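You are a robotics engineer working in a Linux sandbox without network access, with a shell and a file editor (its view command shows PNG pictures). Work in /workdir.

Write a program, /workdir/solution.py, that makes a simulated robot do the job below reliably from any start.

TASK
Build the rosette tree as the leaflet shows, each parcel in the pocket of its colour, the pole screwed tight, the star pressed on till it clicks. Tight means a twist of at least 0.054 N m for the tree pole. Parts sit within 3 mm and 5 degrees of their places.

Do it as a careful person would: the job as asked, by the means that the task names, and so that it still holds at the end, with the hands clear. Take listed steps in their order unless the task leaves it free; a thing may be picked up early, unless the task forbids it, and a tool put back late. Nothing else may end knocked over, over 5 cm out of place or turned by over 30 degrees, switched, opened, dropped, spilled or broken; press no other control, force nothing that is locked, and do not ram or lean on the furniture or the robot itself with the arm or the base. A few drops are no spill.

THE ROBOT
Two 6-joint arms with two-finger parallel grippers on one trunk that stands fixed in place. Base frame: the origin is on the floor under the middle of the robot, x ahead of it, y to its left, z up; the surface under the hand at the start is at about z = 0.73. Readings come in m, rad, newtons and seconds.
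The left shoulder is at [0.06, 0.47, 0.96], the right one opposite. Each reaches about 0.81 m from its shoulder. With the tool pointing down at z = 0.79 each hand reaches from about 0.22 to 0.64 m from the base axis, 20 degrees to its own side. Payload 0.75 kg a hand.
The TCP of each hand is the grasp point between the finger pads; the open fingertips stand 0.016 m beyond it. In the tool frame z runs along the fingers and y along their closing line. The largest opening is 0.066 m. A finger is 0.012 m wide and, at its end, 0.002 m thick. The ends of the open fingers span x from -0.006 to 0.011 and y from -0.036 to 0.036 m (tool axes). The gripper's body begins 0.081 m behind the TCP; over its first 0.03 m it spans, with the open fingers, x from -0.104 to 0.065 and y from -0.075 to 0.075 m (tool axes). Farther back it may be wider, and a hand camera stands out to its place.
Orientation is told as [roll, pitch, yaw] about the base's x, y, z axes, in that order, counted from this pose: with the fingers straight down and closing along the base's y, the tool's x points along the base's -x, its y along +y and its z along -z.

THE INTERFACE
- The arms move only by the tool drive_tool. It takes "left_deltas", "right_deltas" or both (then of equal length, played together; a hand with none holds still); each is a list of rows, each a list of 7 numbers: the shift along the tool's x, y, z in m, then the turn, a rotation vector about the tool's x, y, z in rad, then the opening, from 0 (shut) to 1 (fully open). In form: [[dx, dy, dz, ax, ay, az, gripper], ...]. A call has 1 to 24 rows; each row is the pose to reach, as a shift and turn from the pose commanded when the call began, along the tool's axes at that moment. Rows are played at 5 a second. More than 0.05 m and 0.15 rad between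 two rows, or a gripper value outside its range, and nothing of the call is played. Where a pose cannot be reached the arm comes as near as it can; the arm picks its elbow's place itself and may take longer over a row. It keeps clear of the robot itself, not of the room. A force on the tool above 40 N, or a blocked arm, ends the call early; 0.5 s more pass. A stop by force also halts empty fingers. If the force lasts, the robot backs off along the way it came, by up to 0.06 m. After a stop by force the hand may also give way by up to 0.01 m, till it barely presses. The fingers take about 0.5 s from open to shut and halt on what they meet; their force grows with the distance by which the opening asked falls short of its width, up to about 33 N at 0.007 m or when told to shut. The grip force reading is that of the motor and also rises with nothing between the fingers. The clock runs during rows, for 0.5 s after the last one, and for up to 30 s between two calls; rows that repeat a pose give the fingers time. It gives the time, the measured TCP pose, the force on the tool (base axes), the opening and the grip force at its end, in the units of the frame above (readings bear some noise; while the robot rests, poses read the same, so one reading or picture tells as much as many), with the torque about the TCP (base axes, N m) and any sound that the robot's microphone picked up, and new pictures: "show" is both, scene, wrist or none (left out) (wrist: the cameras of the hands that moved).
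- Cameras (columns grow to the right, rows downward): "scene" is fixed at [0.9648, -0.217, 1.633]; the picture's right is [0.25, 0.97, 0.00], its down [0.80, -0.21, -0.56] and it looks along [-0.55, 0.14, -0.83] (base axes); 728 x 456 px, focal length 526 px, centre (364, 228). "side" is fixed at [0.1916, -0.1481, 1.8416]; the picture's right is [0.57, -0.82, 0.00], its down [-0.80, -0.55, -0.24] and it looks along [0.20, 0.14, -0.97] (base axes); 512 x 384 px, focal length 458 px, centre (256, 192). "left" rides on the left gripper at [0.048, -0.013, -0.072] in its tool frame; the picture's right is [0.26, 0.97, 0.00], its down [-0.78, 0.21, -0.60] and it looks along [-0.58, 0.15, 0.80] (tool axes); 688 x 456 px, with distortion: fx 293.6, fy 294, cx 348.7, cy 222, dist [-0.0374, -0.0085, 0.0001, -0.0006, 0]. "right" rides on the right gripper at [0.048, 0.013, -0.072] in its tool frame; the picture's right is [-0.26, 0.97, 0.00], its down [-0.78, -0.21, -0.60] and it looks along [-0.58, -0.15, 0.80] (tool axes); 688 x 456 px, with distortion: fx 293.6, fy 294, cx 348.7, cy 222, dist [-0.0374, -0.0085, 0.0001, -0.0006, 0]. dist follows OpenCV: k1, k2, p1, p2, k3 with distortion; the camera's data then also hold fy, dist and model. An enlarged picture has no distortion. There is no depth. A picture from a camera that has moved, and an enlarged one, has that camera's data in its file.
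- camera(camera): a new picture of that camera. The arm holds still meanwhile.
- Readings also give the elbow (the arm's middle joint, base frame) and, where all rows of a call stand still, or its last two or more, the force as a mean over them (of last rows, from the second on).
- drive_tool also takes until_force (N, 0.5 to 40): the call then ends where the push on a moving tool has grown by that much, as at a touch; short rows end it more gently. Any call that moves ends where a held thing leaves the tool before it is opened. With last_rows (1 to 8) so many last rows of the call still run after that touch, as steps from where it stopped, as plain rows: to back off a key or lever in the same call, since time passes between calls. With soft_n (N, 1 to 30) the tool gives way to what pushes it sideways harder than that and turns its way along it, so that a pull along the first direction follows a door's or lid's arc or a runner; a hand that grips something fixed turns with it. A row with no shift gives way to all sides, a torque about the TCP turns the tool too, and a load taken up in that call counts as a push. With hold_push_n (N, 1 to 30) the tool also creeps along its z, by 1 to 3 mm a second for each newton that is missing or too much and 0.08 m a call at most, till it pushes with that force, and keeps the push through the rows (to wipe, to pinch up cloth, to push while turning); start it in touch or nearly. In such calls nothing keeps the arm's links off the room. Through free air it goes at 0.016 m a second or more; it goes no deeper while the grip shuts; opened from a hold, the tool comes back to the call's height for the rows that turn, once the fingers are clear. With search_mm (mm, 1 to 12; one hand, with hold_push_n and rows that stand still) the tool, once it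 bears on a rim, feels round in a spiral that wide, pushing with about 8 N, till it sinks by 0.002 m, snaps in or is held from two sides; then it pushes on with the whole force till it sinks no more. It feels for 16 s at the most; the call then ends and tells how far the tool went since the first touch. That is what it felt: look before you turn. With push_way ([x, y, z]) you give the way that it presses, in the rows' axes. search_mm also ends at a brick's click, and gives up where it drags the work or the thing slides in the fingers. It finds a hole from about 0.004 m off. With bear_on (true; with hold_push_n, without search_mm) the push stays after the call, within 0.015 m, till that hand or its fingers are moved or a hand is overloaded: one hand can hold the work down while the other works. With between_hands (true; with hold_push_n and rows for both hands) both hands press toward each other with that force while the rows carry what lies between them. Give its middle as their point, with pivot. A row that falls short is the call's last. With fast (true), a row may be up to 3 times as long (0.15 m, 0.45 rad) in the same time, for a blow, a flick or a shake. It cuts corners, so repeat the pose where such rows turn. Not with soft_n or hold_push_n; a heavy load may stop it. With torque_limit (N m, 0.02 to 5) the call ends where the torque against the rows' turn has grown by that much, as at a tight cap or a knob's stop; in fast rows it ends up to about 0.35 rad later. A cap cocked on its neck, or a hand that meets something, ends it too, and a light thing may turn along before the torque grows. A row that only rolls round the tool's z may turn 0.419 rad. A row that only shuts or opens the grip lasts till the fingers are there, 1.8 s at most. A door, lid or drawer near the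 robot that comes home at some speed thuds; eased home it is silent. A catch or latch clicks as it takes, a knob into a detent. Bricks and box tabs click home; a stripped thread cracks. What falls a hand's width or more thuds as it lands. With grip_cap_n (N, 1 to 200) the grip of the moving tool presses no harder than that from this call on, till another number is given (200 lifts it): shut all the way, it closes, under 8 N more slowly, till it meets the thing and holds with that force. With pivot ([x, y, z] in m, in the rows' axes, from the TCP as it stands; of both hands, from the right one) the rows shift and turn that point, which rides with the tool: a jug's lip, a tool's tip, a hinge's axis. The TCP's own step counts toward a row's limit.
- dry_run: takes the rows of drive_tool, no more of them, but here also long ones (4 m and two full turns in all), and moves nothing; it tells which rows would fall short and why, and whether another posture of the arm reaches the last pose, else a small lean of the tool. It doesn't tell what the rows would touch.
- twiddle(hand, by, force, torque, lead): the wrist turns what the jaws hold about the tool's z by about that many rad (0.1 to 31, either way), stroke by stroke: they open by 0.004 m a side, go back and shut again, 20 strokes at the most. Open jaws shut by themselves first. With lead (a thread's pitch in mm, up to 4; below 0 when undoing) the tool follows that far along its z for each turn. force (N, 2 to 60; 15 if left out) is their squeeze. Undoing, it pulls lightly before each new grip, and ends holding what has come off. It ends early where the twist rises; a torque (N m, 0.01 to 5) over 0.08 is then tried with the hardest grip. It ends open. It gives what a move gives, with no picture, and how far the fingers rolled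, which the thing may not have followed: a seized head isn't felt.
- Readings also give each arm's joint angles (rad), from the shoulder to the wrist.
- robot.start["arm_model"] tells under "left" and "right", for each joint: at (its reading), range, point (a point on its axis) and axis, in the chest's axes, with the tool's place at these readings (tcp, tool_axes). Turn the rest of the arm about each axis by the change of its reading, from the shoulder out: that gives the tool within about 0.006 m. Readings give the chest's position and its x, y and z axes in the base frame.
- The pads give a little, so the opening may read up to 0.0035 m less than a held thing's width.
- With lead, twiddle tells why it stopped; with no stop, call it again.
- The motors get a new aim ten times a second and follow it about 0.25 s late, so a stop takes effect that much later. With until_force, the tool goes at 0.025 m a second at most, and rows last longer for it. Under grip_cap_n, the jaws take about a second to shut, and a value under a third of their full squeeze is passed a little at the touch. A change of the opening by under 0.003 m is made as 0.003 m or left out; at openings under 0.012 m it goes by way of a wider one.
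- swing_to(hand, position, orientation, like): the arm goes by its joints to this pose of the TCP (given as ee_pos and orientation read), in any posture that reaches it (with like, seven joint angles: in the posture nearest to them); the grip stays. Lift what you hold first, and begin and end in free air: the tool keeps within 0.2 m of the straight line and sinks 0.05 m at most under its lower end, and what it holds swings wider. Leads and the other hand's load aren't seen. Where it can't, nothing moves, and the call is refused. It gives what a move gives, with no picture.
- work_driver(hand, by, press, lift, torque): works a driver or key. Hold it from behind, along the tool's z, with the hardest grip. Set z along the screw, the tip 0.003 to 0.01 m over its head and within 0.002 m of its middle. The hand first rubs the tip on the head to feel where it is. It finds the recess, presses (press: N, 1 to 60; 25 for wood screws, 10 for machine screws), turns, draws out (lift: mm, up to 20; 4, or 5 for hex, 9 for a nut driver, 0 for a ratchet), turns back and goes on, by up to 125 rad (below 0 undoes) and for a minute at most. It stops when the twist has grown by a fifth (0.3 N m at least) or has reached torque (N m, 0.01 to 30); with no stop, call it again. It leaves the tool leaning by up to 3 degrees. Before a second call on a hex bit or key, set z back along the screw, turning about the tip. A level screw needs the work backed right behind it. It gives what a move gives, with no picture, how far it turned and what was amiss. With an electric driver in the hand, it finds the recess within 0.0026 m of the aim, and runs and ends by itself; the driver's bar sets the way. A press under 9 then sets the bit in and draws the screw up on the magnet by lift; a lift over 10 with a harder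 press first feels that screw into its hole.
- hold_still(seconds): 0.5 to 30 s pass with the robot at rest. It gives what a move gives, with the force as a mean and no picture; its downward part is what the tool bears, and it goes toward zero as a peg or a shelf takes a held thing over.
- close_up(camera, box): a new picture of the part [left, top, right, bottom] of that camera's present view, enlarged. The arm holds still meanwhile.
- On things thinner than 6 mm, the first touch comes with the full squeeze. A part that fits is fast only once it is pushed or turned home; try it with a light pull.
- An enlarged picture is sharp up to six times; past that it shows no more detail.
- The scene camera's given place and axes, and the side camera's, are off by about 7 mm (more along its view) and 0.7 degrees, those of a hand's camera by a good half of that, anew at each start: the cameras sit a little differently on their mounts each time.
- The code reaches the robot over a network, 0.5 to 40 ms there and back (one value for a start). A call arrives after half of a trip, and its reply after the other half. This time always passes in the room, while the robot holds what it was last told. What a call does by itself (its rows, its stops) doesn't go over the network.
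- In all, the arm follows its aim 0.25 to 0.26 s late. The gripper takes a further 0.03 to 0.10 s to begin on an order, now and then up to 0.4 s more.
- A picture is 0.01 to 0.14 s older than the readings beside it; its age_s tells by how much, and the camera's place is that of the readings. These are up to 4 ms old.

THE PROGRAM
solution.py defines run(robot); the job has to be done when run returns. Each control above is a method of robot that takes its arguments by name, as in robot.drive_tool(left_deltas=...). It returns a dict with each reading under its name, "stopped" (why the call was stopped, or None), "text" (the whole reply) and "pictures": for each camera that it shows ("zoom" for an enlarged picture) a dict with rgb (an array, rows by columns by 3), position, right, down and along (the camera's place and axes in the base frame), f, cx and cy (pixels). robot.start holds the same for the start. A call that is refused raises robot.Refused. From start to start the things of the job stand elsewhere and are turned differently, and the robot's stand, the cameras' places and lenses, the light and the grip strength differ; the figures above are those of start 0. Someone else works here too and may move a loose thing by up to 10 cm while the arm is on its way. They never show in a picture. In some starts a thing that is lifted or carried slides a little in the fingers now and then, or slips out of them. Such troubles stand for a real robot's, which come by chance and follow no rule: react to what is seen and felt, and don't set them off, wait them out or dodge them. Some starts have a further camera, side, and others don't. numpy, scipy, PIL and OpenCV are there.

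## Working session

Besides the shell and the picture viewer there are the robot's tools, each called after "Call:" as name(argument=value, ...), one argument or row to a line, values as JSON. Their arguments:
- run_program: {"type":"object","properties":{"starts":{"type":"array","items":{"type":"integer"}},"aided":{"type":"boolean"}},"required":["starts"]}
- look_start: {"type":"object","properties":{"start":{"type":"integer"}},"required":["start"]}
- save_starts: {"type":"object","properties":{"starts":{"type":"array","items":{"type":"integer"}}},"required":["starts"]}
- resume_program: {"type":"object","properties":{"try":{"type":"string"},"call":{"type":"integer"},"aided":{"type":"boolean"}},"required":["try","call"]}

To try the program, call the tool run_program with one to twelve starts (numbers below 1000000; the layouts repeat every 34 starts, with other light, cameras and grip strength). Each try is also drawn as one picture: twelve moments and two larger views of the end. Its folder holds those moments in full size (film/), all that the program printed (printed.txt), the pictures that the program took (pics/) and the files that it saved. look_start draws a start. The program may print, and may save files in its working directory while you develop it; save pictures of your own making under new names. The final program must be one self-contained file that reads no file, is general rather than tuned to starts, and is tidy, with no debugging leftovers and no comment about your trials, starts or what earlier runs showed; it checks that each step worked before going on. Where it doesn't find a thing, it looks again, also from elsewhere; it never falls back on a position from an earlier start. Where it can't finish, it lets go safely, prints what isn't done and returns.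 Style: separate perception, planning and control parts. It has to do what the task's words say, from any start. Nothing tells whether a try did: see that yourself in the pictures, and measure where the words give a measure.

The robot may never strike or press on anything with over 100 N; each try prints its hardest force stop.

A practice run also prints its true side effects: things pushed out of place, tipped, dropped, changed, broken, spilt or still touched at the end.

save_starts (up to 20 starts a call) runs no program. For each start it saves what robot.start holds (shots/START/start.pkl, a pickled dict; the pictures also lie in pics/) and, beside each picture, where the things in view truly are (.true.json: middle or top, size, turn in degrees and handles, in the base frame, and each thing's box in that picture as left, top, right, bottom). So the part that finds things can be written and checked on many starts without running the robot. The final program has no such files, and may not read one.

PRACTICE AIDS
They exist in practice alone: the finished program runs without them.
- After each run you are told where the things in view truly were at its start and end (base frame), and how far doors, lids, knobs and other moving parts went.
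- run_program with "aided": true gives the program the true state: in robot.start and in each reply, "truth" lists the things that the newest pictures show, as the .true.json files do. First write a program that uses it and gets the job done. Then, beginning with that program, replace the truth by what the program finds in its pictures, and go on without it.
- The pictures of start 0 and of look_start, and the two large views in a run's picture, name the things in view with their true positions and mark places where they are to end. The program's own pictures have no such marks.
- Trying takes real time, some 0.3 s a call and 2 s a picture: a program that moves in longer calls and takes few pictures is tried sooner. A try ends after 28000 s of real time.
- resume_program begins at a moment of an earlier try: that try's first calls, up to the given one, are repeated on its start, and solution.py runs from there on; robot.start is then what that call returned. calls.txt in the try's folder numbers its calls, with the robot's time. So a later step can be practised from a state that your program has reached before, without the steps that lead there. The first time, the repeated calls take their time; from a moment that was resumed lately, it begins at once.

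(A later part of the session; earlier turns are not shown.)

```bash
cd /workdir; cat src/60_crew.py src/65_build.py
```

```text
# =============================================================================================
# Control: getting about, looking, taking and letting go
# =============================================================================================

class Crew:
    """Both arms in the scene. `taken` is the run by which the last part was picked up."""

    def __init__(self, robot):
        self.arms = {side: Arm(robot, side) for side in ("left", "right")}
        self.arms["left"].mate, self.arms["right"].mate = self.arms["right"], self.arms["left"]
        self.scene = Scene()
        self.planner = Planner(self.scene, list(self.arms.values()))
        self.casts, self.surveys, self.taken = {}, 0, None

    @property
    def holder(self):
        return next((arm for arm in self.arms.values() if arm.part), None)

    def travel(self, arm, goal):
        """Swings to some joint angles by a free route."""
        if goal is None:
            raise Trouble(f"a pose is out of the {arm.side} arm's reach")
        for stop in route(Figure(arm, arm.width, loaded=True), self.planner.room(arm), arm.q, goal):
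            start = arm.q
            count = int(np.abs((stop - start) * [1, 1, 1, 0.5, 0.5, 0.3]).max()) + 1
            for k in range(1, count + 1):
                arm.swing(start + (stop - start) * k / count)

    def park(self, arm):
        parked = posture(arm, *PARKED)
        if np.abs(arm.q - parked).max() > 0.1:
            self.travel(arm, parked)

    def watch(self, arm, stops, point, radius):
        """Close pictures of a place from each of some postures."""
        views = []
        for q in stops:
            self.travel(arm, q)
            views.append(arm.look(point, radius))
        return views

    # ----- surveys

    def first_survey(self):
        """Looks the table over, calibrates the arms from the pictures and finds everything."""
        scene, views = self.scene, []
        self.surveys += 1
        for arm in self.arms.values():
            arm.swing(posture(arm, *PARKED))
        for arm in self.arms.values():
            for q in survey_postures(arm, self.surveys - 1):
                arm.swing(q)
                views.append(arm.look())
            arm.swing(posture(arm, *PARKED))
        scene.leaflet = find_leaflet(calibrate(self.arms, views))
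        self.casts = {side: colour_cast([view for view in views if view.side == side]) for side in self.arms}
        finder = Finder(scene, views, self.casts, scene.screens())
        scene.mat, scene.base = finder.find_mat(), finder.find_base()
        finder.find_parts(scene.parts)
        scene.posts = finder.find_posts()

    def survey(self, parts):
        """Looks the table over again for some parts."""
        views = []
        self.surveys += 1
        for arm in self.arms.values():
            self.park(arm)
        for arm in self.arms.values():
            arm.grip(FULL_OPENING)
            for q in survey_postures(arm, self.surveys - 1):
                if self.planner.room(arm).clearance(Figure(arm, arm.width).at(q)) > 0.02:
                    self.travel(arm, q)
                    views.append(arm.look())
            self.park(arm)
        Finder(self.scene, views, self.casts, self.scene.screens()).find_parts(parts)

    # ----- taking and letting go

    def check_lying(self, part, views, reach):
        """Brings a lying part's pose up to date from close pictures."""
        screens = [*self.scene.others(part), (BASE, self.scene.base)]
        fit = gauge_lying(part, views, self.scene.rival_poses(part), reach, screens)
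        if fit.support < part.sure:
            self.scene.refuted.append(part.centre[:2])
            part.pose = None
            raise Missing(f"the {part.name} is not where it was seen")
        part.pose, part.spread = min(part.alike(fit.pose), key=lambda pose: pose.gap(part.pose)[1]), fit.spread

    def check_held(self, arm, radius=0.02):
        """Brings the held part's pose in the hand up to date; gives the picture."""
        part = arm.part
        view = arm.look(arm.pose.apply(PADS), max(radius, part.sight))
        fit = gauge_held(part, view, arm.pose @ arm.hold, self.scene.others(part))
        if fit.support < 0.9 * part.sure:
            raise Askew(f"the {part.name} does not sit well in the hand")
        arm.hold = arm.pose.inverse() @ fit.pose
        return view

    def take(self, part, run):
        """Picks a part up, looking at it closely on the way."""
        arm, grasp, way_in = run.arm, run.grasp.pose, run.poses[0].p - run.poses[-1].p
        part.pose = planned = run.poses[-1] @ grasp.inverse()

        def confirm(views, reach, slack):
            self.check_lying(part, views, reach)
            shift, turn = planned.gap(part.pose)
            if shift > slack or turn > 0.25:
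                raise Trouble(f"the {part.name} has shifted")

        self.park(arm.mate)
        arm.grip(run.opening)
        tools = poses_around(run.poses[0], (0, 20, 40), (-35, 0, 35), (-20, 0, 20))
        targets, seen_at = [(part.solid, planned)], run.poses[-1].apply(PADS)
        stops = vantages(arm, self.planner.room(arm), tools, run.joints[0], targets, self.scene.others(part), run.poses[-1])
        views = self.watch(arm, stops, seen_at, part.sight + 0.015)
        confirm(views, 0.01, 0.008)
        self.travel(arm, arm.links.inverse((part.pose @ grasp).shifted(way_in), arm.q))
        arm.line((part.pose @ grasp).shifted(way_in / 5), pace=0.6)
        arm.nudge((part.pose @ grasp).shifted(way_in / 10))
        confirm(views + [arm.look(seen_at, part.sight + 0.004)], 0.004, 0.012)
        arm.home_in(part.pose @ grasp, lead=way_in / 20, tolerance=0.001)
        arm.relax()
        miss = arm.pose.inverse() @ part.pose @ grasp
        self.taken = run._replace(poses=[(part.pose @ grasp).shifted(way_in), part.pose @ grasp])
        arm.grip(run.grasp.width + 0.006, rows=2)
        arm.grip(0, rows=7, grip_cap_n=part.squeeze)
        arm.part, arm.hold, part.pose = part, Pose(miss.R, miss.p * [1, 0, 1]) @ run.grasp.firm.pose.inverse(), None
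        arm.line(arm.pose.shifted(UP * HOVER), pace=0.6)

    def let_go(self, arm, opening, way_out):
        """Opens the fingers and draws them off; gives a close picture of the part left behind."""
        part, seen_at = arm.part, arm.pose.apply(PADS)
        arm.relax()
        part.pose, arm.part = arm.pose @ arm.hold, None
        arm.grip(opening, rows=4)
        arm.line(arm.pose.shifted(way_out), pace=0.6)
        return arm.look(seen_at, part.sight + 0.01)

    def put_down(self, arm, spot=None):
        """Lays the held part on a spot, or on free mat, or else where it came from, however it has slid in the fingers."""
        part = arm.part
        spots = [spot] if spot else itertools.islice(self.planner.spots(part), 40 * (part.kind != "pole"))
        run = cheapest(self.planner.take(arm, part, self.taken.grasp.firm, spot) for spot in spots) or self.taken
        tool = run.poses[-1]
        lying, points = tool @ run.grasp.firm.pose.inverse(), part.solid.quads.reshape(-1, 3)
        self.travel(arm, arm.links.inverse(tool.shifted(HOVER * UP), run.joints[-1]))
        with contextlib.suppress(Askew):
            self.check_held(arm)
        foot, meant = (tool @ arm.hold).apply(points), lying.apply(points)
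        tool = tool.shifted(np.r_[(lying.apply(part.tip) - (tool @ arm.hold).apply(part.tip))[:2], meant[:, 2].min() - foot[:, 2].min()])
        arm.line(tool.shifted(0.01 * UP), pace=0.6)
        arm.home_in(tool.shifted(0.001 * UP), tolerance=0.0015)
        view = self.let_go(arm, run.opening, run.poses[0].p - run.poses[-1].p)
        part.pose, part.spread = lying, [0.006, 0.006, 0.003, part.wobble, part.wobble, 0.3]
        self.check_lying(part, [view], 0.01)

    def get_clear(self, arm):
        """Draws a hand back from whatever it is close to. What is well on the pole is let go."""
        part, pole = arm.part, self.scene.pole
        if part and pole.placed:
            x, y, z = pole.pose.inverse().apply((arm.pose @ arm.hold).apply(part.tip))
            if z < -0.018 and math.hypot(x, y) < 0.01:
                arm.part = None
        if self.planner.room(arm).clearance(Figure(arm, arm.width, loaded=True).at(arm.q)) < 0.01:
            if arm.opening == 0 and not arm.part:
                arm.grip(min(arm.width + WIDE_GAP, FULL_OPENING))
            with contextlib.suppress(Trouble):
                arm.line(arm.pose.shifted(0.03 * UP) if arm.part else backed_off(arm.pose), pace=0.5)
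# =============================================================================================
# Control: building the tree
# =============================================================================================

class Builder(Crew):
    """Puts the parts in their places.

    attempts:   how often the held part may still be brought to its seat before it is taken anew
    brought:    the part that was last brought to its seat and is not yet known to be there
    unfastened: the pole or the star that is set on but not yet fast, with its run
    rescues:    how many parts may still be shifted ahead of time
    reseatings: how often the star may still be taken off again to be set straight
    """

    SETBACKS, STEPS, ATTEMPTS = 16, 240, 5

    def __init__(self, robot):
        super().__init__(robot)
        self.attempts, self.brought, self.unfastened, self.rescues, self.reseatings = 0, None, None, 4, 2

    # ----- checks

    def check_base(self, view, screens):
        scene = self.scene
        fit = gauge(BASE, [view], scene.base, [0.002] * 3 + [0.004, 0.004, 0.02], 0.007, scene.others() + screens)
        if fit.support < 0.35:
            raise Trouble("the base is not where it was seen")
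        scene.move_base(fit.pose)

    def check_seated(self, part, views, seat):
        """Counts a part as placed if pictures show it in its seat."""
        part.pose, part.spread = seat, [0.002, 0.002, 0.002, 0.05, 0.05, 0.1]
        self.check_lying(part, views, 0.006)
        tilted = part.kind == "parcel" and angle_between(part.pose.R[:, 2], seat.R[:, 2]) > 0.08
        if tilted or abs(part.pose.p[2] - seat.p[2]) > (0.004 if part.kind == "parcel" else 0.0065):
            part.pose = part.pose if part.kind == "parcel" else None
            raise Trouble(f"the {part.name} does not sit in its place")
        part.pose, part.placed, self.brought = Pose(seat.R, self.scene.seat(part).p), True, None

    def inspect(self, part, pose):
        """Close pictures from two sides of where a part may be, by whichever arm can take them."""
        middle, screens = pose.apply(part.solid.middle), self.scene.others(part)
        for arm in self.arms.values():
            with contextlib.suppress(Trouble):
                self.park(arm.mate)
                arm.grip(FULL_OPENING)
                stops = vantages(arm, self.planner.room(arm), poses_facing(arm, middle), None, [(part.solid, pose)], screens)
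                return self.watch(arm, stops, middle, part.sight + 0.012)
        raise Trouble("no arm finds a place to look from")

    def post_watcher(self, run, tools, targets, screens=()):
        """The two postures, the lower one last, in which the free hand sees some targets and is clear of a run."""
        watcher = run.arm.mate
        watcher.grip(FULL_OPENING)
        room = self.planner.room(watcher, [shape for q in run.joints for shape in arm_blocks(run.arm, q)])
        stops = vantages(watcher, room, tools, None, targets, [*self.scene.others(self.scene.pole), *run.arm.hand, *screens])
        return sorted(stops, key=lambda q: -watcher.links.forward(q).p[2])

    def adopt(self, arm, seen):
        """Takes over the held part's tilt as the other hand saw it; gives the shift from that hand's world into this one's."""
        held = arm.pose @ arm.hold
        held = held.turned(seen.R @ held.R.T, arm.pose.apply(PADS))
        arm.hold = arm.pose.inverse() @ held
        return held.apply(arm.part.tip) - seen.apply(arm.part.tip)

    # ----- the parcels

    def seat_parcel(self, arm, run):
        """Measures the parcel against its pocket and lowers it in."""
        scene, part = self.scene, arm.part
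        pocket = scene.base.inverse() @ run.poses[3] @ arm.hold

        def tool(height):
            return scene.base @ pocket.shifted((POCKET_DEPTH + height) * UP) @ arm.hold.inverse()

        def check_upright():
            if angle_between((arm.pose @ arm.hold).R[:, 2], UP) > 0.1:
                raise Trouble(f"the {part.name} has tipped in the hand")

        self.travel(arm, run.joints[0])
        self.check_held(arm)
        check_upright()
        arm.line(tool(0.007), pace=0.6)
        self.check_base(self.check_held(arm, 0.045), [(part.solid, arm.pose @ arm.hold)])
        tip = arm.hold.apply(part.tip)
        arm.home_in(tool(0.002), tip)
        for height in (-0.0005, -0.003, -0.006):
            arm.edge_to(tool(height), tip, scene.base.p[2])
        self.check_held(arm)
        if (scene.base.inverse() @ arm.pose @ arm.hold).apply(part.tip)[2] > -0.0035:
            raise Trouble(f"the {part.name} does not go into its pocket")
        view = self.let_go(arm, run.opening, run.poses[-1].p - run.poses[-2].p)
        self.check_seated(part, [view], scene.base @ pocket)

    # ----- the pole

    def watch_foot(self, run):
        """Has the free hand look at the pole's foot from two sides and stay there; gives the pictures."""
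        base, watcher = self.scene.base, run.arm.mate
        stops = self.post_watcher(run, poses_facing(watcher, base.p + 0.01 * UP), [(POLE_HEEL, base)])
        return self.watch(watcher, stops, base.p + 0.02 * UP, 0.05)

    def check_hanging_pole(self, arm, run):
        """Has the free hand measure the held pole against the base."""
        scene, foot = self.scene, Pose(None, -POLE_LENGTH * UP)
        arm.relax()
        views = self.watch_foot(run)
        held = arm.pose @ arm.hold
        views = [anchored_on_base(view, scene, [(POLE, held)]) for view in views]
        screens = [*scene.others(), (BASE, scene.base)]
        fit = gauge_crosswise(POLE_FOOT, views, held @ foot, [0.004] * 3 + [0.05, 0.05, 0.001], 0.012, screens)
        if fit.support < 0.5:
            raise Trouble("the pole's foot is not in sight")
        shift = self.adopt(arm, fit.pose @ foot.inverse())
        arm.hold = arm.pose.inverse() @ (arm.pose @ arm.hold).shifted(-shift[2] * UP)
        scene.move_base(scene.base.shifted(shift * [1, 1, 0]))

    def pole_gap(self, watcher):
        """How high the foot of the pole stands over the base."""
        scene = self.scene
        view = anchored_on_base(watcher.look(scene.base.p + 0.02 * UP, 0.05), scene)
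        return gauge_gap(view, scene.base, scene.others(scene.pole) + view.screens)

    def seat_pole(self, arm, run):
        """Sets the pole's stud into the base while the other hand watches, and screws it tight."""
        scene, pole = self.scene, arm.part
< truncated lines 295-303 >
...ENGTH + 0.012), pace=0.6)
        self.check_hanging_pole(arm, run)
        tip = arm.hold.apply(pole.tip)
        arm.line(tool(STUD_LENGTH + 0.007), pace=0.6)
        arm.home_in(tool(STUD_LENGTH + 0.002), tip, tolerance=0.0005)
        for depth in (0.0005, 0.0025, 0.0045):
            arm.edge_to(tool(STUD_LENGTH - depth), tip, scene.base.p[2])
        with contextlib.suppress(Trouble):
            self.check_hanging_pole(arm, run)
        x, y, z = (scene.base.inverse() @ arm.pose @ arm.hold).apply(pole.tip)
        if z > -0.0017 or math.hypot(x, y) > 0.004:
            raise Trouble("the pole's stud does not go into the base")
        run.poses[1] = tool(0)
        pole.pose, arm.part, self.unfastened = scene.seat(pole), None, (pole, run)
        self.screw(arm, run)

    def screw(self, arm, run):
        """Turns the pole stroke by stroke until it is down and has been turned well beyond that; then tightens it."""
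        scene, pole = self.scene, self.scene.pole
        angle = (len(run.poses) - 2) * 2 * np.pi / pole.turns
        grasp, gap, turned_when_down = scene.base.inverse() @ run.poses[1], np.inf, 0.0

        def turn(goal, sink=0.0):
            """Takes the hand round the pole, to an angle from where the strokes begin."""
            start = arm.pose
            by = goal - rot_log(start.R @ (scene.base @ grasp).R.T)[2]
            shares = np.linspace(0, 1, int(abs(by) / 0.12) + 2)[1:]
            arm.through([start.turned(rot_z(by * share), scene.base.p).shifted(-UP * sink * share) for share in shares])

        for _ in range(int(50 / angle)):
            if arm.opening:
                arm.home_in(scene.base @ grasp, lead=0 * UP, tolerance=0.001)
                arm.grip(0, rows=5, grip_cap_n=pole.squeeze if gap > 0.0015 else HARDEST_GRIP)
            if arm.width < 0.003:
                pole.pose = self.unfastened = None
                raise Missing("the pole does not stand in the base")
            turn(-angle, 0.001)
            arm.relax()
            arm.grip(run.opening)
            gap = self.pole_gap(arm.mate)
            turned_when_down += angle * (gap < 0.0006)
            if gap < 0.0006 and turned_when_down > 9:
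                arm.line(backed_off(arm.pose), pace=0.6)
                return self.tighten()
            turn(0)
        raise Trouble("the pole does not screw down")

    def reach_round_pole(self, run):
        """Brings a hand's open fingers round the standing pole; gives the pole's top as that hand sees it."""
        arm, top = run.arm, self.scene.pole.pose
        arm.grip(run.opening)
        self.travel(arm, run.joints[0])
        view = arm.look(run.poses[1].apply(PADS), 0.05)
        fit = gauge(POLE, [view], top, [0.004, 0.004, 0.0005] + [0.001] * 3, 0.012, arm.mate.hand)
        if fit.support < 0.5:
            raise Trouble("the pole is not where it was seen")
        tool = run.poses[1].shifted(fit.pose.p - top.p)
        arm.line(tool, pace=0.6)
        arm.home_in(tool, lead=0 * UP, tolerance=0.001)
        return fit.pose.p

    def tighten(self):
        """Turns the pole with both hands until their pads slip, for one hand's slip at little more than the twist asked."""
        pole, runs = self.scene.pole, self.planner.twin_stroke()
        if runs:
            for arm in self.arms.values():
                self.park(arm)
            centres = {run.arm: self.reach_round_pole(run) for run in runs}
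            for arm in centres:
                arm.grip(0, rows=6, grip_cap_n=HARDEST_GRIP)
            arm.turn_with_mate(centres, -min(run.poses[1].gap(run.poses[-2])[1] for run in runs))
            twist = PAD_FRICTION * pole.radius * sum(arm.squeeze for arm in centres if arm.width > 0.003)
            for run in runs:
                run.arm.grip(run.opening)
            for arm in centres:
                arm.line(backed_off(arm.pose), pace=0.6)
            if twist < SAFE_TWIST:
                raise Trouble("the hands have no firm hold of the pole")
        pole.placed, self.unfastened = True, None

    # ----- what goes onto the pole

    def gauge_from_aside(self, arm, views):
        """The pose of the held part in pictures of the other hand."""
        part = arm.part
        pose, support = gauge_shown(part, views, arm.pose @ arm.hold, arm.hand, arm.width, self.scene.others(part))
        if support < 0.45:
            raise Askew(f"the {part.name} does not sit well in the hand")
        return pose

    def watch_entry(self, arm, run):
        """Has the free hand measure the held part against the pole's top and stay there.

        Gives the top's pose as the holding arm has to take it, and a means to see the part again from there.
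        """
        scene, part, top, watcher = self.scene, arm.part, self.scene.pole.pose, arm.mate
        held, tall = arm.pose @ arm.hold, part.solid.quads[..., 2].max() - part.tip[2]
        middle, radius, shown = top.p + tall / 2 * UP, max(0.04 + tall / 2, part.radius), (part.gripped(arm.width, 0), held)
        tools = poses_facing(watcher, held.apply(part.tip), (1.1, 1.22, 1.34))
        stops = self.post_watcher(run, tools, [(POLE_TOP, top), shown], [shown])
        stops.sort(key=lambda q: abs(unit(watcher.links.forward(q).p - top.p) @ arm.pose.R[:, 1]))
        views = self.watch(watcher, stops, middle + 0.012 * UP, radius)
        changes = [bearings(view, POLE_TOP, top, 0.3, [*scene.others(scene.pole), (part.solid, held)]) for view in views]
        shift = self.adopt(arm, self.gauge_from_aside(arm, [view.moved(change) for view, change in zip(views, changes)]))
        return top.shifted(shift), lambda: watcher.look(middle - 0.018 * UP, radius).moved(changes[-1].shifted(shift))

    def enter(self, arm, axes, top, look):
        """Works the held part, with some axes, onto the pole's top; each step is checked in a picture from `look`."""
        part, depth, most = arm.part, -0.002, np.array([0.0015, 0.0015, 0.004])

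        def tool(depth):
            return Pose(axes, top.apply(-depth * UP - part.tip)) @ arm.hold.inverse()

        arm.line(tool(-0.009), pace=0.6)
        arm.home_in(tool(depth), arm.hold.apply(part.tip))
        for _ in range(16):
            for stride in part.strides:
                arm.edge_to(tool(depth + stride), arm.hold.apply(part.tip), top.p[2])
            arm.relax()
            view, held, pads = look(), arm.pose @ arm.hold, arm.pose.apply(PADS)
            seen, across = self.gauge_from_aside(arm, [view]), sight_axes(view, top.p)[1:]
            slip = across.T @ across @ ((seen @ held.inverse()).apply(pads) - pads)
            arm.hold = arm.pose.inverse() @ held.shifted(np.clip(slip, -most, most))
            x, y, z = top.inverse().apply((arm.pose @ arm.hold).apply(part.tip))
            depth, off, tilt = max(-z, -0.002), math.hypot(x, y), angle_between(seen.R[:, 2], top.R[:, 2])
            if tilt > 0.35 or off > 0.005:
                break
            if depth > part.entered and tilt < 0.16:
                return
            if off > 0.0008:
                arm.edge_to(tool(depth), arm.hold.apply(part.tip), top.p[2])
        raise Trouble(f"the {part.name} does not go onto the pole")

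    def thread(self, arm, run):
        """Sets the held part on the pole's top while the other hand watches, and guides it down to its seat."""
        scene, part, axes = self.scene, arm.part, (run.poses[3] @ arm.hold).R
        arm.sounds.clear()
        hover = Pose(axes, scene.pole.pose.apply(0.028 * UP - part.tip))
        self.travel(arm, arm.links.inverse(hover @ arm.hold.inverse(), run.joints[0]))
        with contextlib.suppress(Askew):
            self.check_held(arm)
        top, look = self.watch_entry(arm, run)
        if angle_between((arm.pose @ arm.hold).R[:, 2], top.R[:, 2]) > 0.16:
            raise Trouble(f"the {part.name} has tipped in the hand")
        self.enter(arm, axes, top, look)
        seat = Pose(axes, scene.seat(part).p + top.p - scene.pole.pose.p)
        arm.line(seat.shifted(0.0025 * UP) @ arm.hold.inverse(), pace=0.5)
        view = self.let_go(arm, run.opening, run.poses[-1].p - run.poses[-2].p)
        if part.kind != "star":
            return self.check_seated(part, [view], seat)
        part.pose, part.spread = seat.shifted(0.004 * UP), [0.002, 0.002, 0.004, 0.05, 0.05, 0.1]
        self.park(arm.mate)
        self.press_star(part, run)

    def check_star(self, arm, star):
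        """Measures the star on the pole. One that sits askew counts as a loose part that is to be taken again."""
        self.check_lying(star, [arm.look(star.pose.p + 0.02 * UP, star.sight)], 0.008)
        turns = [rot_log(star.pose.R @ seat.R.T) for seat in star.alike(self.scene.seat(star))]
        if self.reseatings and np.abs(turns * np.array([0.6, 0.6, 1])).max(1).min() > 0.07:
            self.reseatings -= 1
            raise Trouble("the star sits askew on the pole")

    def press_star(self, star, run):
        """Bears on the star's shoulders, harder and harder, until it clicks."""
        def clicked():
            return any("snap" in sound or "click" in sound for sound in arm.sounds)

        arm, start, self.unfastened = run.arm, run.arm.pose, None
        self.check_star(arm, star)
        self.unfastened = star, run
        pads = [0.0105 * np.sign(-start.R[2, 0]), 0.001, 0.004]
        tool = Pose(start.R, star.pose.apply(0.0365 * UP) - start.R @ pads)
        arm.line(start.shifted(0.04 * UP), pace=0.6)
        arm.grip(0.022)
        arm.line(tool.shifted(0.02 * UP), pace=0.6)
        arm.home_in(tool.shifted(0.002 * UP), lead=0.006 * UP)
        arm.nudge(tool.shifted(-0.001 * UP), floor=np.inf)
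        rest = arm.motor
        for force in range(2, 42, 2):
            if clicked() or arm.force[2] > 34:
                break
            arm.press(rest, force)
        arm.relax()
        arm.line(arm.pose.shifted(0.025 * UP), pace=0.6)
        arm.line(backed_off(arm.pose), pace=0.6)
        if not clicked():
            raise Trouble("the star has not clicked")
        star.placed, self.unfastened, self.brought = True, None, None

    # ----- the job

    def run_errand(self, errand):
        self.attempts = 0
        self.take(errand.part, errand.take)
        if errand.spot:
            return self.put_down(self.holder, errand.spot)
        self.attempts = self.ATTEMPTS * (2 if errand.part.kind == "pole" else 1)

    def deliver(self, arm):
        """Brings the held part to its seat."""
        part, self.attempts = arm.part, self.attempts - 1
        self.park(arm.mate)
        run = self.planner.put(arm, part, self.taken.grasp.firm, arm.hold)
        if not run:
            self.attempts = 0
            raise Trouble(f"the {part.name} cannot be brought on as it is held")
        self.brought = part
        {"parcel": self.seat_parcel, "pole": self.seat_pole}.get(part.kind, self.thread)(arm, run)

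    def fasten(self, part, run):
        """Goes back to the pole or the star that is not fast yet."""
        arm = run.arm
        self.park(arm.mate)
        arm.grip(run.opening)
        tool = backed_off(run.poses[1]) if part.kind == "pole" else run.poses[-1]
        self.travel(arm, arm.links.inverse(tool, run.joints[1]))
        if part.kind == "star":
            return self.press_star(part, run)
        self.watch_foot(run)
        arm.line(run.poses[1], pace=0.6)
        self.screw(arm, run)

    def seek_on_tree(self, part):
        """Looks whether a part that was brought has got to its seat after all, or has stuck on the pole's top."""
        scene = self.scene
        if part.kind not in ("pole", "star"):
            with contextlib.suppress(Trouble):
                seat = scene.seat(part)
                self.check_seated(part, self.inspect(part, seat), seat)
        if scene.pole.placed and not part.pose:
            with contextlib.suppress(Trouble):
                pose, spread = scene.cocked_poses(part)[0]
                views = self.inspect(part, pose)
                part.pose, part.spread = pose, spread
                self.check_lying(part, views, 0.006)

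    def recover(self):
        """Gets the hands clear, and free unless they may try again; then seeks what is not known to be somewhere."""
        scene = self.scene
        for arm in self.arms.values():
            self.get_clear(arm)
        if self.holder and self.attempts:
            return
        if self.holder:
            self.brought = None
            self.put_down(self.holder)
        if self.brought and not self.brought.pose:
            self.seek_on_tree(self.brought)
        if not all(part.pose for part in scene.parts):
            self.survey([part for part in scene.loose() if not self.unfastened or part is not self.unfastened[0]])
            self.rescues = max(self.rescues, 1)

    def step(self):
        """Does the next thing that has to be done."""
        scene = self.scene
        if not scene.base:
            self.first_survey()
            if not all(part.pose for part in scene.parts):
                raise Missing("not all parts have been found")
        elif self.unfastened:
            self.fasten(*self.unfastened)
        elif self.holder:
            self.deliver(self.holder)
        elif self.rescues:
            errand = self.planner.rescue()
            self.rescues = self.rescues - 1 if errand else 0
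            if errand:
                self.run_errand(errand)
        elif errand := self.planner.next_errand():
            self.run_errand(errand)
        else:
            for part in scene.due():
                part.pose = None
            raise Missing(f"there is no way to bring the {part.name}")

    def build(self):
        """Works until all is placed or one part has met too many setbacks; gives the last trouble, if any is left."""
        trouble, setbacks = None, collections.Counter()
        for _ in range(self.STEPS):
            left = len(self.scene.loose())
            if not left or setbacks[left] > self.SETBACKS:
                break
            try:
                if trouble and self.scene.base:
                    self.recover()
                else:
                    self.step()
                trouble = None
            except (Trouble, ValueError, IndexError, cv2.error) as new:
                trouble = new
                setbacks[left] += 1
        return trouble

    def finish(self):
        """Lays down what is still held and takes both hands away."""
        for arm in self.arms.values() if self.scene.base else ():
            with contextlib.suppress(Trouble):
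                self.get_clear(arm)
                if arm.part:
                    self.put_down(arm)
            with contextlib.suppress(Trouble):
                self.park(arm)


def run(robot):
    builder = Builder(robot)
    trouble = builder.build()
    builder.finish()
    left = [part.name for part in builder.scene.loose()]
    print(f"Not done ({trouble}); not in place: {', '.join(left)}" if left else "The tree is built.")
```

```bash
cd /workdir; cat src/42_parts.py src/55_choose.py
```

```text
# =============================================================================================
# The parts and where they are believed to be
# =============================================================================================

def block(half_x, half_y, low, high, corner=0):
    """A box with rounded upright edges, from millimetres: its middle, half sizes and corner radius."""
    return Pose(None, [0, 0, (low + high) / 2000]), np.array([half_x, half_y, (high - low) / 2]) / 1000, corner / 1000


def drum(radius, low, high):
    return block(radius, radius, low, high, radius)


def turned_rests(rotation, height, period):
    return [(rot_z(a) @ rotation, height) for a in np.arange(0, period - 0.01, np.pi / 12)]


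class Grasp:
    """The tool's pose in a part's frame, with a point between the pads on the part's axis.

    Lengths are given in millimetres. The closing fingers turn a `skew` away, which leaves the grasp
    `firm`. A grasp that is not `exact` only serves to shift a part.
    """

    def __init__(self, cost, width, lean, pad, height, turn=Pose(), skew=0, exact=True):
        R = tool_axes(0, lean)
        self.pose = Pose(rot_z(skew)) @ turn @ Pose(R, (UP * height - R @ [pad[0], 1, pad[1]]) / 1000)
        self.cost, self.width, self.lean = cost + 5 * abs(skew), width * (1 + 0.7 * abs(skew)) / 1000, lean
        self.firm = Grasp(cost, width, lean, pad, height) if skew else self
        self.exact = exact and not skew


LEAN_COSTS = {0.92: 0, 0.78: 0, 0.65: 0.3, 1.05: 0.5, 1.25: 1, 1.5: 1, 0.5: 0.5, 0.3: 0.5, 0.1: 0.7,
              -0.15: 1, -0.45: 2, -0.7: 3, -0.85: 3}


def tip_grasps(depth):
    return [Grasp(cost, 22, lean, (3.5 + 3 * math.sin(lean), 12.3), -depth) for lean, cost in LEAN_COSTS.items()]


class Part:
    """A loose part, with the pose in which it is believed to be and how far that may be off.

    middle:   the point on its axis that is seen as its middle from above
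    rests:    its usual ways to lie on a level surface, each a rotation and the height of the middle
    falls:    its further ways to lie after a fall
    wobble:   how far it may tilt from those
    turns:    in how many ways round its axis it looks the same
    blocks:   the room that it takes
    height:   by how much it makes the tree grow
    tip:      the point that meets its seat, or the pole, first
    squeeze:  the grip that it bears, in newtons
    sight:    the radius round the fingertips that a close picture of it takes in
    strides:  how far ahead of it the hand goes, step by step, between two looks as it enters the pole
    entered:  how deep the pole has to be in it before it can be slid down
    shows_tilt: whether the holding hand's camera can tell how it has tipped between the fingers
    sure:     the share of its outline that a close picture has to show
    tippings: the angles by which it may have tipped over its foot's edge
    """

    wobble, turns, size, sight, shows_tilt, sure, falls, tippings = 0.004, 24, "", 0.02, True, 0.52, [], [0.3]
    strides, entered = (0.003, 0.0055, 0.008), 0.0048

    def __init__(self, colour):
        self.colour, self.name = colour, f"{self.size} {colour} {self.kind}".strip()
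        self.pose, self.spread, self.placed = None, None, False

    @property
    def centre(self):
        return self.pose.apply([0, 0, self.middle])

    @property
    def tip(self):
        return -self.height * UP

    def gripped(self, width, phase=None):
        """Its shape between fingers at some width; with its pleats, if it has any and their phase is given."""
        return self.solid

    def blocks_at(self, pose):
        return [(pose, shape) for shape in self.blocks]

    def alike(self, pose):
        return [pose @ Pose(rot_z(2 * np.pi * k / self.turns)) for k in range(self.turns)]

    def tipped(self, pose):
        return [pose @ Pose().turned(rot_exp(angle * np.cross(UP, way)), self.tip + self.radius * way)
                for angle in self.tippings for way in map(level, np.arange(8) * np.pi / 4)]


class Parcel(Part):
    kind, solid, blocks, turns, sure = "parcel", PARCEL, [block(13, 13, -24, 0)], 4, 0.62
    radius, middle, height, squeeze, sight = 0.013, -0.012, 0.024, 8, 0.028
    rests, falls = turned_rests(np.eye(3), 0.012, np.pi / 2), turned_rests(rot_y(np.pi / 2), 0.013, 2 * np.pi)
    grasps = [Grasp(cost + more, 26, lean, (4, pad), -depth, skew=skew)
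              for lean, cost in {0.35: 0, 0.6: 0.3, 0.1: 0.5, 0.8: 1, 0.95: 1.5, 1.2: 2, -0.25: 1.5, -0.55: 3}.items()
              for pad, depth, more in [(10, 6, 0), (10, 2, 1), (17, 9, 3)] for skew in (0, -0.15, 0.15, -0.3, 0.3, -0.5, 0.5)]
    grasps += [Grasp(7, 37, lean, (4, 10), -6, Pose(rot_z(np.pi / 4))) for lean in (0.35, 0.6, 0.7, 0.8, 0.95, 1.2)]


class Pole(Part):
    kind, solid, blocks, wobble, shows_tilt = "pole", POLE, [drum(5, -236.5, 0)], 0.04, False
    radius, middle, height, squeeze, sight = 0.005, -0.22, POLE_LENGTH, 15, 0.13
    rests, tip, tippings = [(np.eye(3), 0.017)], -(POLE_LENGTH + STUD_LENGTH) * UP, [0.04, 0.08]
    grasps = [Grasp(cost + more, 14, lean, (3.5, 6), -depth)
              for lean, cost in [(1.4, 0), (1.2, 1)] for depth, more in [(105, 0), (60, 1)]]
    twin_grasps = [[Grasp(cost, 14, lean, (3.5, pad), -depth) for lean, pad, cost in [(1.4, 6, 0), (1.75, 7, 1), (1.6, 11, 3), (1.8, 11, 3)]]
                   for depth in (25, 105)]


class Trunk(Part):
    kind, solid, blocks = "trunk", TRUNK, [drum(13, -50, 0)]
    radius, middle, height, squeeze, sight = 0.013, -0.025, 0.05, 14, 0.045
    rests, falls = [(np.eye(3), 0.025)], turned_rests(rot_y(np.pi / 2), 0.013, 2 * np.pi)
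    grasps = [Grasp(cost, 26, lean, (3.5, 8), -10) for lean, cost in LEAN_COSTS.items()]


class Bead(Part):
    kind, solid, blocks = "bead", BEAD, [drum(11, -10, 0)]
    radius, middle, height, squeeze = 0.010, -0.005, 0.01, 18
    rests, grasps = [(np.eye(3), 0.005)], tip_grasps(4.5)


class Rosette(Part):
    kind, middle, height, squeeze, shows_tilt = "rosette", -0.017, 0.015, 1, False
    grasps, strides, entered = tip_grasps(5.8), (0.003,), 0.0105

    def __init__(self, rank):
        radius, foot = 68 - 7.2 * rank, 24 - 0.6 * rank
        self.pleats, self.sure = (radius, 24.6 - 0.75 * rank, 27 - 3 * rank // 2), [0.38, 0.29][rank % 2]
        self.size = ["giant", "huge", "large", "medium", "small", "little", "tiny"][rank]
        self.solid, self.blocks = rosette_solid(radius, foot), [drum(11, -15, 0), drum(radius, -foot, -11)]
        self.radius, self.rests = radius / 1000, [(np.eye(3), foot / 1000 + self.middle)]
        super().__init__(["green", "cream"][rank % 2])

    def gripped(self, width, phase=None):
        solid = self.solid if phase is None else pleated_solid(*self.pleats, phase)
        return solid.squashed(np.interp(width, [0.015, 0.018, 0.021], [0.75, 0.905, 0.95]))


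class Star(Part):
    kind, solid, turns, wobble, tip = "star", STAR, 2, 0.1, np.zeros(3)
    blocks = [drum(10, 0, 16), block(4, 15, 6, 28), block(4, 8, 28, 52)]
    radius, middle, height, squeeze, sight = 0.013, 0.008, 0.0135, 14, 0.042
    rests, falls = turned_rests(rot_y(np.pi / 2 + 0.14), 0.0108, 2 * np.pi), turned_rests(np.eye(3), 0.008, np.pi)
    grasps = [Grasp(cost + more + abs(spin), 29, lean, (3, 9), height,
                    Pose().turned(rot_exp([spin, 0, 0]), UP * 0.027), exact=not spin)
              for lean, cost in {1.4: 0, 1.57: 0.3, 1.15: 1, -1.4: 1, -1.57: 1.3, -1.15: 2}.items()
              for height, more in [(14, 0), (19, 0.5)] for spin in (0, 0.8 * np.pi, -0.8 * np.pi)]


class Scene:
    """The workplace: the mat's corners, the leaflet, base, cup and small posts, and the parts in order.

    `refuted` lists the places at which a close look did not find a part.
    """

    def __init__(self):
        self.mat = self.leaflet = self.base = self.cup = None
        self.posts, self.refuted, self.pole = [], [], Pole("wooden")
        self.parts = [Parcel(colour) for colour in ("blue", "red") * 2] + [self.pole, Trunk("brown")]
        for rank in range(7):
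            self.parts += [Rosette(rank), Bead("red") if rank < 6 else Star("gold")]

    @property
    def mat_top(self):
        return self.base.p[2] - BASE_HEIGHT

    def loose(self):
        return [part for part in self.parts if not part.placed]

    def due(self):
        """The loose parts that are like the one to be placed next."""
        wanted = self.parts[len(self.parts) - len(self.loose())]
        return [part for part in self.loose() if part.name == wanted.name]

    def move_base(self, pose):
        """Corrects the base's pose, and with it those of all that has been put on it."""
        for part in self.parts:
            if part.placed:
                part.pose = pose @ self.base.inverse() @ part.pose
        self.base = pose

    def beyond_mat(self, point):
        """How far a point lies outside the mat, and the way out across the nearest edge."""
        outside = np.r_[self.mat[0] - point[:2], point[:2] - self.mat[1]]
        return outside.max(), level([np.pi, -np.pi / 2, 0, np.pi / 2][outside.argmax()])

    def resting_poses(self, part, xy, rests):
        """The poses in which a part can rest at a place, flat or leaning on the mat's edge, with their spreads."""
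        (beyond, out), step, slack = self.beyond_mat(xy), MAT - TABLE, 0.004
        floor = BASE_HEIGHT * (np.abs(self.base.inverse().apply([*xy, MAT])[:2]).max() < 0.06)
        tilts = np.linspace(1.0, math.asin(min(0.8, step / (2 * part.radius))), 100)
        for rotation, height in rests:
            ways = [(floor, 0.0)] * int(beyond < slack) + [(-step, 0.0)] * int(beyond > part.radius - slack)
            overhangs = step / np.tan(tilts) - part.radius * np.cos(tilts) + height * np.sin(tilts)
            if -slack < beyond < overhangs[-1] + slack:
                leaning = np.interp(beyond + slack * np.array([-1, 0, 1]), np.maximum.accumulate(overhangs), tilts)
                ways += [(part.radius * math.sin(tilt) - step, tilt) for tilt in leaning]
            for foot, tilt in ways:
                R, wobble = rot_exp(np.cross(UP, out) * tilt) @ rotation, part.wobble + tilt ** 2 / 2
                yield (Pose(R, np.r_[xy, self.mat_top + foot + height * math.cos(tilt)] - R[:, 2] * part.middle),
                       [0.006, 0.006, 0.003, wobble, wobble, 0.3])

    def cocked_poses(self, part):
        """The poses, with their spreads, in which a part may have stuck on the pole's top."""
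        top, tilts = self.pole.pose, [0 * UP] + [angle * level(k * np.pi / 4) for angle in (0.2, 0.4) for k in range(8)]
        return [(top @ Pose(rot_exp(tilt), -depth * UP) @ Pose(None, -part.tip), [0.004] * 3 + [0.1] * 3)
                for tilt in tilts for depth in (0.007, 0.003, 0.011)]

    def rival_poses(self, part):
        """Other poses, with their spreads, that a part may have about its believed place."""
        if self.pole.placed and np.linalg.norm(part.pose.apply(part.tip) - self.pole.pose.p) < 0.018:
            return self.cocked_poses(part)
        spread = np.maximum(part.spread, [0.003] * 3 + [0.06] * 3)
        rivals = [(pose, spread) for pose in [part.pose, *part.tipped(part.pose)]]
        rivals += self.resting_poses(part, part.centre[:2], part.rests + part.falls)
        return [(pose.shifted(rise * UP), spread) for pose, spread in rivals for rise in (0, -0.005, 0.005)]

    def seat(self, part):
        """The pose in which a part that is due belongs. The far pockets are filled first, while the way is free."""
        if part.kind == "parcel":
            pockets = [self.base @ Pose(None, floor + UP * part.height) for colour, floor in POCKETS if colour == part.colour]
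            filled = sum(other.placed for other in self.parts if other.name == part.name)
            return sorted(pockets, key=lambda pocket: -pocket.p[0])[filled]
        grown = sum(other.height for other in self.parts[self.parts.index(self.pole) + 1:] if other.placed)
        height = {"pole": POLE_LENGTH, "star": POLE_LENGTH - part.height}.get(part.kind, grown + part.height)
        return self.base @ Pose(None, UP * height)

    def screens(self):
        """The tall things that hide others."""
        return [(LEAFLET, self.leaflet)] + [(part.solid, part.pose) for part in self.parts if part.placed]

    def others(self, but=None):
        """All the parts that may hide one of them."""
        return [(part.solid, part.pose) for part in self.parts if part.pose and part is not but]

    def ground(self):
        """The table, the mat and the deck on which the robot's arms stand, as blocks with their frames."""
        half = (self.mat[1] - self.mat[0]) * 500
        return [(Pose(None, [0.6, 0, self.mat_top + TABLE - MAT]), block(1000, 1500, -200, 0)),
                (Pose(None, np.r_[self.mat.mean(0), self.mat_top]), block(*half, -200, 0)),
                (Pose(None, [-0.11, 0, 0.845]), block(300, 1000, -300, 0))]

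    def tree(self):
        """The base in its fence and what has been put on it."""
        return [(self.base, block(*size)) for size in [(60, 60, -30, 0), (70, 28, -30, -10), (28, 70, -30, -10)]] + [
            shape for part in self.parts if part.placed for shape in part.blocks_at(part.pose)]

    def things(self, but=None):
        """All else that stands on the table."""
        fixed = [(self.leaflet @ Pose(None, [0.05, 0, 0]), block(50, 218, 0, 335))]
        fixed += [(post, drum(4, -20, 0)) for post in self.posts] + [(self.cup, drum(15, -32, 0))] * bool(self.cup)
        return fixed + [shape for part in self.loose() if part.pose and part is not but for shape in part.blocks_at(part.pose)]
# =============================================================================================
# Planning: which hand takes and puts a part, and how
# =============================================================================================

Run = collections.namedtuple("Run", "cost arm grasp opening poses joints")
Run.__doc__ = "A way for the tool through some poses that has been found reachable and free."
Errand = collections.namedtuple("Errand", "cost part take spot")
Errand.__doc__ = "A part to take, and the pose to put it down in, or None if it goes to its seat."

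HOVER, BACK_OFF, WIDE_GAP, NARROW_GAP = 0.06, 0.055, 0.014, 0.008


def cheapest(options):
    return min(filter(None, options), key=lambda option: option.cost, default=None)


def backed_off(tool, distance=BACK_OFF):
    return tool.shifted(-distance * tool.R[:, 2])


def best_run(arm, grasp, candidates, near, apart, gap=WIDE_GAP):
    """The best of some lists of poses. The hand may graze the blocks `near`; those `apart` only at a high cost."""
    rated = [Run(posture_cost(arm.links, joints), arm, grasp, grasp.width + gap, poses, joints)
             for poses in candidates for joints in joint_runs(arm.links, poses)]
    figure, near, apart, best = Figure(arm, grasp.width + gap), Room(near), Room(apart), None
    for run in sorted(rated, key=lambda run: run.cost):
        if run.cost >= min(20, best.cost if best else np.inf):
            break
        least = 0.02
        for balls in map(figure.at, run.joints[::-1]):
            least = min(least, apart.clearance(balls))
            if least < -0.006 or near.clearance(balls) < -0.0025:
                break
        else:
            closeness = ((0.02 - least) / 0.012) ** 4 + 4000 * max(0, 0.001 - least)
            best = cheapest([best, run._replace(cost=run.cost + closeness)])
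    return best


class Planner:
    RELAY_COST, HARD = 4, 12

    def __init__(self, scene, arms):
        self.scene, self.arms = scene, arms

    def room(self, arm, more=()):
        """All that an arm has to keep clear of."""
        scene, other = self.scene, arm.mate
        load = other.part.blocks_at(other.pose @ other.hold) if other.part else []
        return Room([*scene.ground(), *scene.tree(), *scene.things(), *arm_blocks(other, other.q), *load, *more])

    def take(self, arm, part, grasp, lying):
        """The best way down to a part that lies, or is to lie, in some pose."""
        scene, tools = self.scene, [pose @ grasp.pose for pose in part.alike(lying)]
        if part.kind == "pole":
            candidates = [[backed_off(tool), tool.shifted(UP * HOVER), tool] for tool in tools]
        else:
            candidates = [[tool.shifted(UP * HOVER * share) for share in (1, 0.35, 0)] for tool in tools]
        afloat = np.clip(Room(scene.ground()).distances(lying.apply(part.solid.quads.reshape(-1, 3))).min(), -0.01, 0.003)
        near = [(frame.shifted(afloat * UP), shape) for frame, shape in scene.ground()] + part.blocks_at(lying)
        apart = scene.tree() + scene.things(part)
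        best = None
        for gap, cost in [(WIDE_GAP, grasp.cost), (NARROW_GAP, grasp.cost + 2)]:
            if not best or best.cost > cost + 3:
                run = best_run(arm, grasp, candidates, near, apart, gap)
                best = cheapest([best, run and run._replace(cost=run.cost + cost)])
        return best

    def put(self, arm, part, grasp, hold):
        """The best way to bring a part to its seat and to leave it; `hold` is its pose in the tool's frame."""
        scene, seat = self.scene, self.scene.seat(part)
        if part.kind == "pole":
            return self.stroke(arm, grasp, hold)
        rise = 0.04 if part.kind == "parcel" else scene.pole.pose.p[2] - seat.p[2] + part.height + 0.025
        candidates = [[tool.shifted(seat.R[:, 2] * rise * share) for share in (1, 0.6, 0.3, 0)] + [backed_off(tool)]
                      for tool in (pose @ hold.inverse() for pose in part.alike(seat))]
        return best_run(arm, grasp, candidates, scene.ground() + scene.tree(), scene.things(part))

    def arcs(self, hold, count):
        """All clockwise series of so many tool poses round the standing pole."""
        pole = self.scene.pole
        tools = [pose @ hold.inverse() for pose in pole.alike(self.scene.seat(pole))][::-1] * 2
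        return [tools[k:k + count] for k in range(pole.turns)]

    def stroke(self, arm, grasp, hold):
        """The longest good turn of one hand round the standing pole."""
        scene = self.scene
        for count in range(7, 2, -1):
            candidates = [[arc[0].shifted(UP * 0.04), *arc] for arc in self.arcs(hold, count)]
            run = best_run(arm, grasp, candidates, scene.ground(), scene.tree() + scene.things(scene.pole))
            if run and run.cost < 15 - 1.5 * count:
                return run._replace(cost=run.cost + 1.5 * (7 - count))

    def twin_stroke(self):
        """The runs for a short turn of both hands at once round the standing pole; none if there is no room for it."""
        scene, pairs = self.scene, []

        def short_stroke(arm, grasp, count):
            candidates = [[backed_off(arc[0]), *arc, backed_off(arc[-1])] for arc in self.arcs(grasp.pose.inverse(), count)]
            run = best_run(arm, grasp, candidates, scene.ground(), apart)
            return run and run._replace(cost=run.cost + grasp.cost + 5 * (3 - count))

        for arms, levels in itertools.product(itertools.permutations(self.arms), itertools.permutations(scene.pole.twin_grasps)):
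            runs, apart = [], scene.tree() + scene.things(scene.pole)
            for arm, grasps in zip(arms, levels):
                if run := cheapest(short_stroke(arm, grasp, count) for grasp in grasps for count in (3, 2)):
                    runs, apart = runs + [run], apart + [shape for q in run.joints for shape in arm_blocks(arm, q)]
            pairs += [runs] * (len(runs) == 2)
        return min(pairs, key=lambda runs: runs[0].cost + runs[1].cost, default=[])

    def seating_costs(self, part):
        """What it costs to seat a part, for each arm and grasp with which that can be done."""
        return {(arm, grasp): run.cost for arm in self.arms for grasp in part.grasps
                if grasp.exact and (run := self.put(arm, part, grasp, grasp.pose.inverse()))}

    def direct(self, part, lying, costs):
        """The best way to take a part so that it can go straight to its seat."""
        best = None
        for (arm, grasp), cost in sorted(costs.items(), key=lambda item: item[1] + item[0][1].cost):
            if not best or cost + grasp.cost < best.cost:
                take = self.take(arm, part, grasp, lying)
                best = cheapest([best, take and Errand(take.cost + cost, part, take, None)])
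        return best

    def spots(self, part):
        """Poses in which a part can lie on free mat before the tree, those with most room first."""
        scene = self.scene
        low, high = scene.mat + np.array([[1], [-1]]) * (0.03 if part.kind == "rosette" else 0.05)
        grid = np.mgrid[low[0]:high[0]:0.015, low[1]:high[1]:0.015].reshape(2, -1).T
        grid = grid[(grid[:, 0] < scene.base.p[0]) & (np.linalg.norm(grid - scene.base.p[:2], axis=1) > 0.13)]
        points = np.c_[grid, np.full(len(grid), scene.mat_top + 0.004)]
        size = np.linalg.norm(part.solid.quads - [0, 0, part.middle], axis=2).max()
        spare = Room(scene.tree() + scene.things(part)).distances(points).min(0) - size
        while spare.max(initial=0) > 0.004:
            point = points[np.minimum(spare, 0.04).argmax()]
            spare[np.linalg.norm(points - point, axis=1) < 0.04] = 0
            yield from (Pose(R, point + UP * (height - 0.004) - R[:, 2] * part.middle)
                        for R, height in part.rests[::4])

    def relay(self, part, costs, limit=np.inf):
        """The best way to shift a part to a spot from which it can be taken for its seat."""
        takes = [self.take(arm, part, grasp, part.pose) for arm in self.arms for grasp in part.grasps]
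        takes, best = sorted(filter(None, takes), key=lambda run: run.cost)[:5], None
        for count, spot in enumerate(self.spots(part) if takes and costs else ()):
            if limit < self.RELAY_COST + takes[0].cost + min(costs.values()) + count / 8:
                break
            onward = self.direct(part, spot, costs)
            for take in takes if onward else ():
                cost = self.RELAY_COST + take.cost + onward.cost
                down = cost < limit and self.take(take.arm, part, take.grasp.firm, spot)
                if down and cost + down.cost - down.grasp.cost < limit:
                    limit = cost + down.cost - down.grasp.cost
                    best = Errand(limit, part, take, spot)
        return best

    def errand(self, wanted):
        """The best errand that brings on a part like the wanted one, or None."""
        parts = [part for part in self.scene.loose() if part.name == wanted.name and part.pose]
        costs = self.seating_costs(wanted)
        best = cheapest(self.direct(part, part.pose, costs) for part in parts)
        for part in parts if wanted.kind != "pole" else ():
            if not best or best.cost > 2 * self.RELAY_COST:
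                best = cheapest([best, self.relay(part, costs, best.cost if best else np.inf)])
        return best

    def clearing(self, wanted, limit):
        """An errand that shifts a part out of the wanted one's way, if the two together cost less than a limit."""
        others = [part for part in self.scene.loose() if part.pose and part is not wanted and part.kind != "pole"]
        for part in sorted(others, key=lambda part: np.linalg.norm(part.centre - wanted.centre))[:4]:
            pose, part.pose = part.pose, None
            freed, part.pose = self.errand(wanted), pose
            costs = {(arm, grasp): 0 for arm in self.arms for grasp in part.grasps if grasp.exact}
            if freed and (errand := self.relay(part, costs, limit - freed.cost)):
                return errand

    def next_errand(self):
        """The best errand for the part that is due, or one that first makes room for it, or None."""
        due = [part for part in self.scene.due() if part.pose]
        errand = self.errand(self.scene.due()[0])
        if errand and errand.cost < self.HARD:
            return errand
        return next(filter(None, (self.clearing(part, errand.cost if errand else np.inf) for part in due)), errand)

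    def rescue(self):
        """An errand that shifts a part now which the growing tree would put out of reach, or None."""
        loose = self.scene.loose()
        poses, hard = [part.pose for part in loose], []
        for wanted in loose:
            errand = self.errand(wanted)
            part = errand.part if errand else next(part for part in self.scene.loose() if part.name == wanted.name)
            if part.pose and part.kind != "pole" and (not errand or errand.cost > self.HARD):
                hard.append((part, self.seating_costs(part), errand.cost - self.RELAY_COST if errand else np.inf))
            part.pose, part.placed = self.scene.seat(part), True
        for part, pose in zip(loose, poses):
            part.pose, part.placed = pose, False
        return next(filter(None, (self.relay(*case) for case in hard)), None)
```

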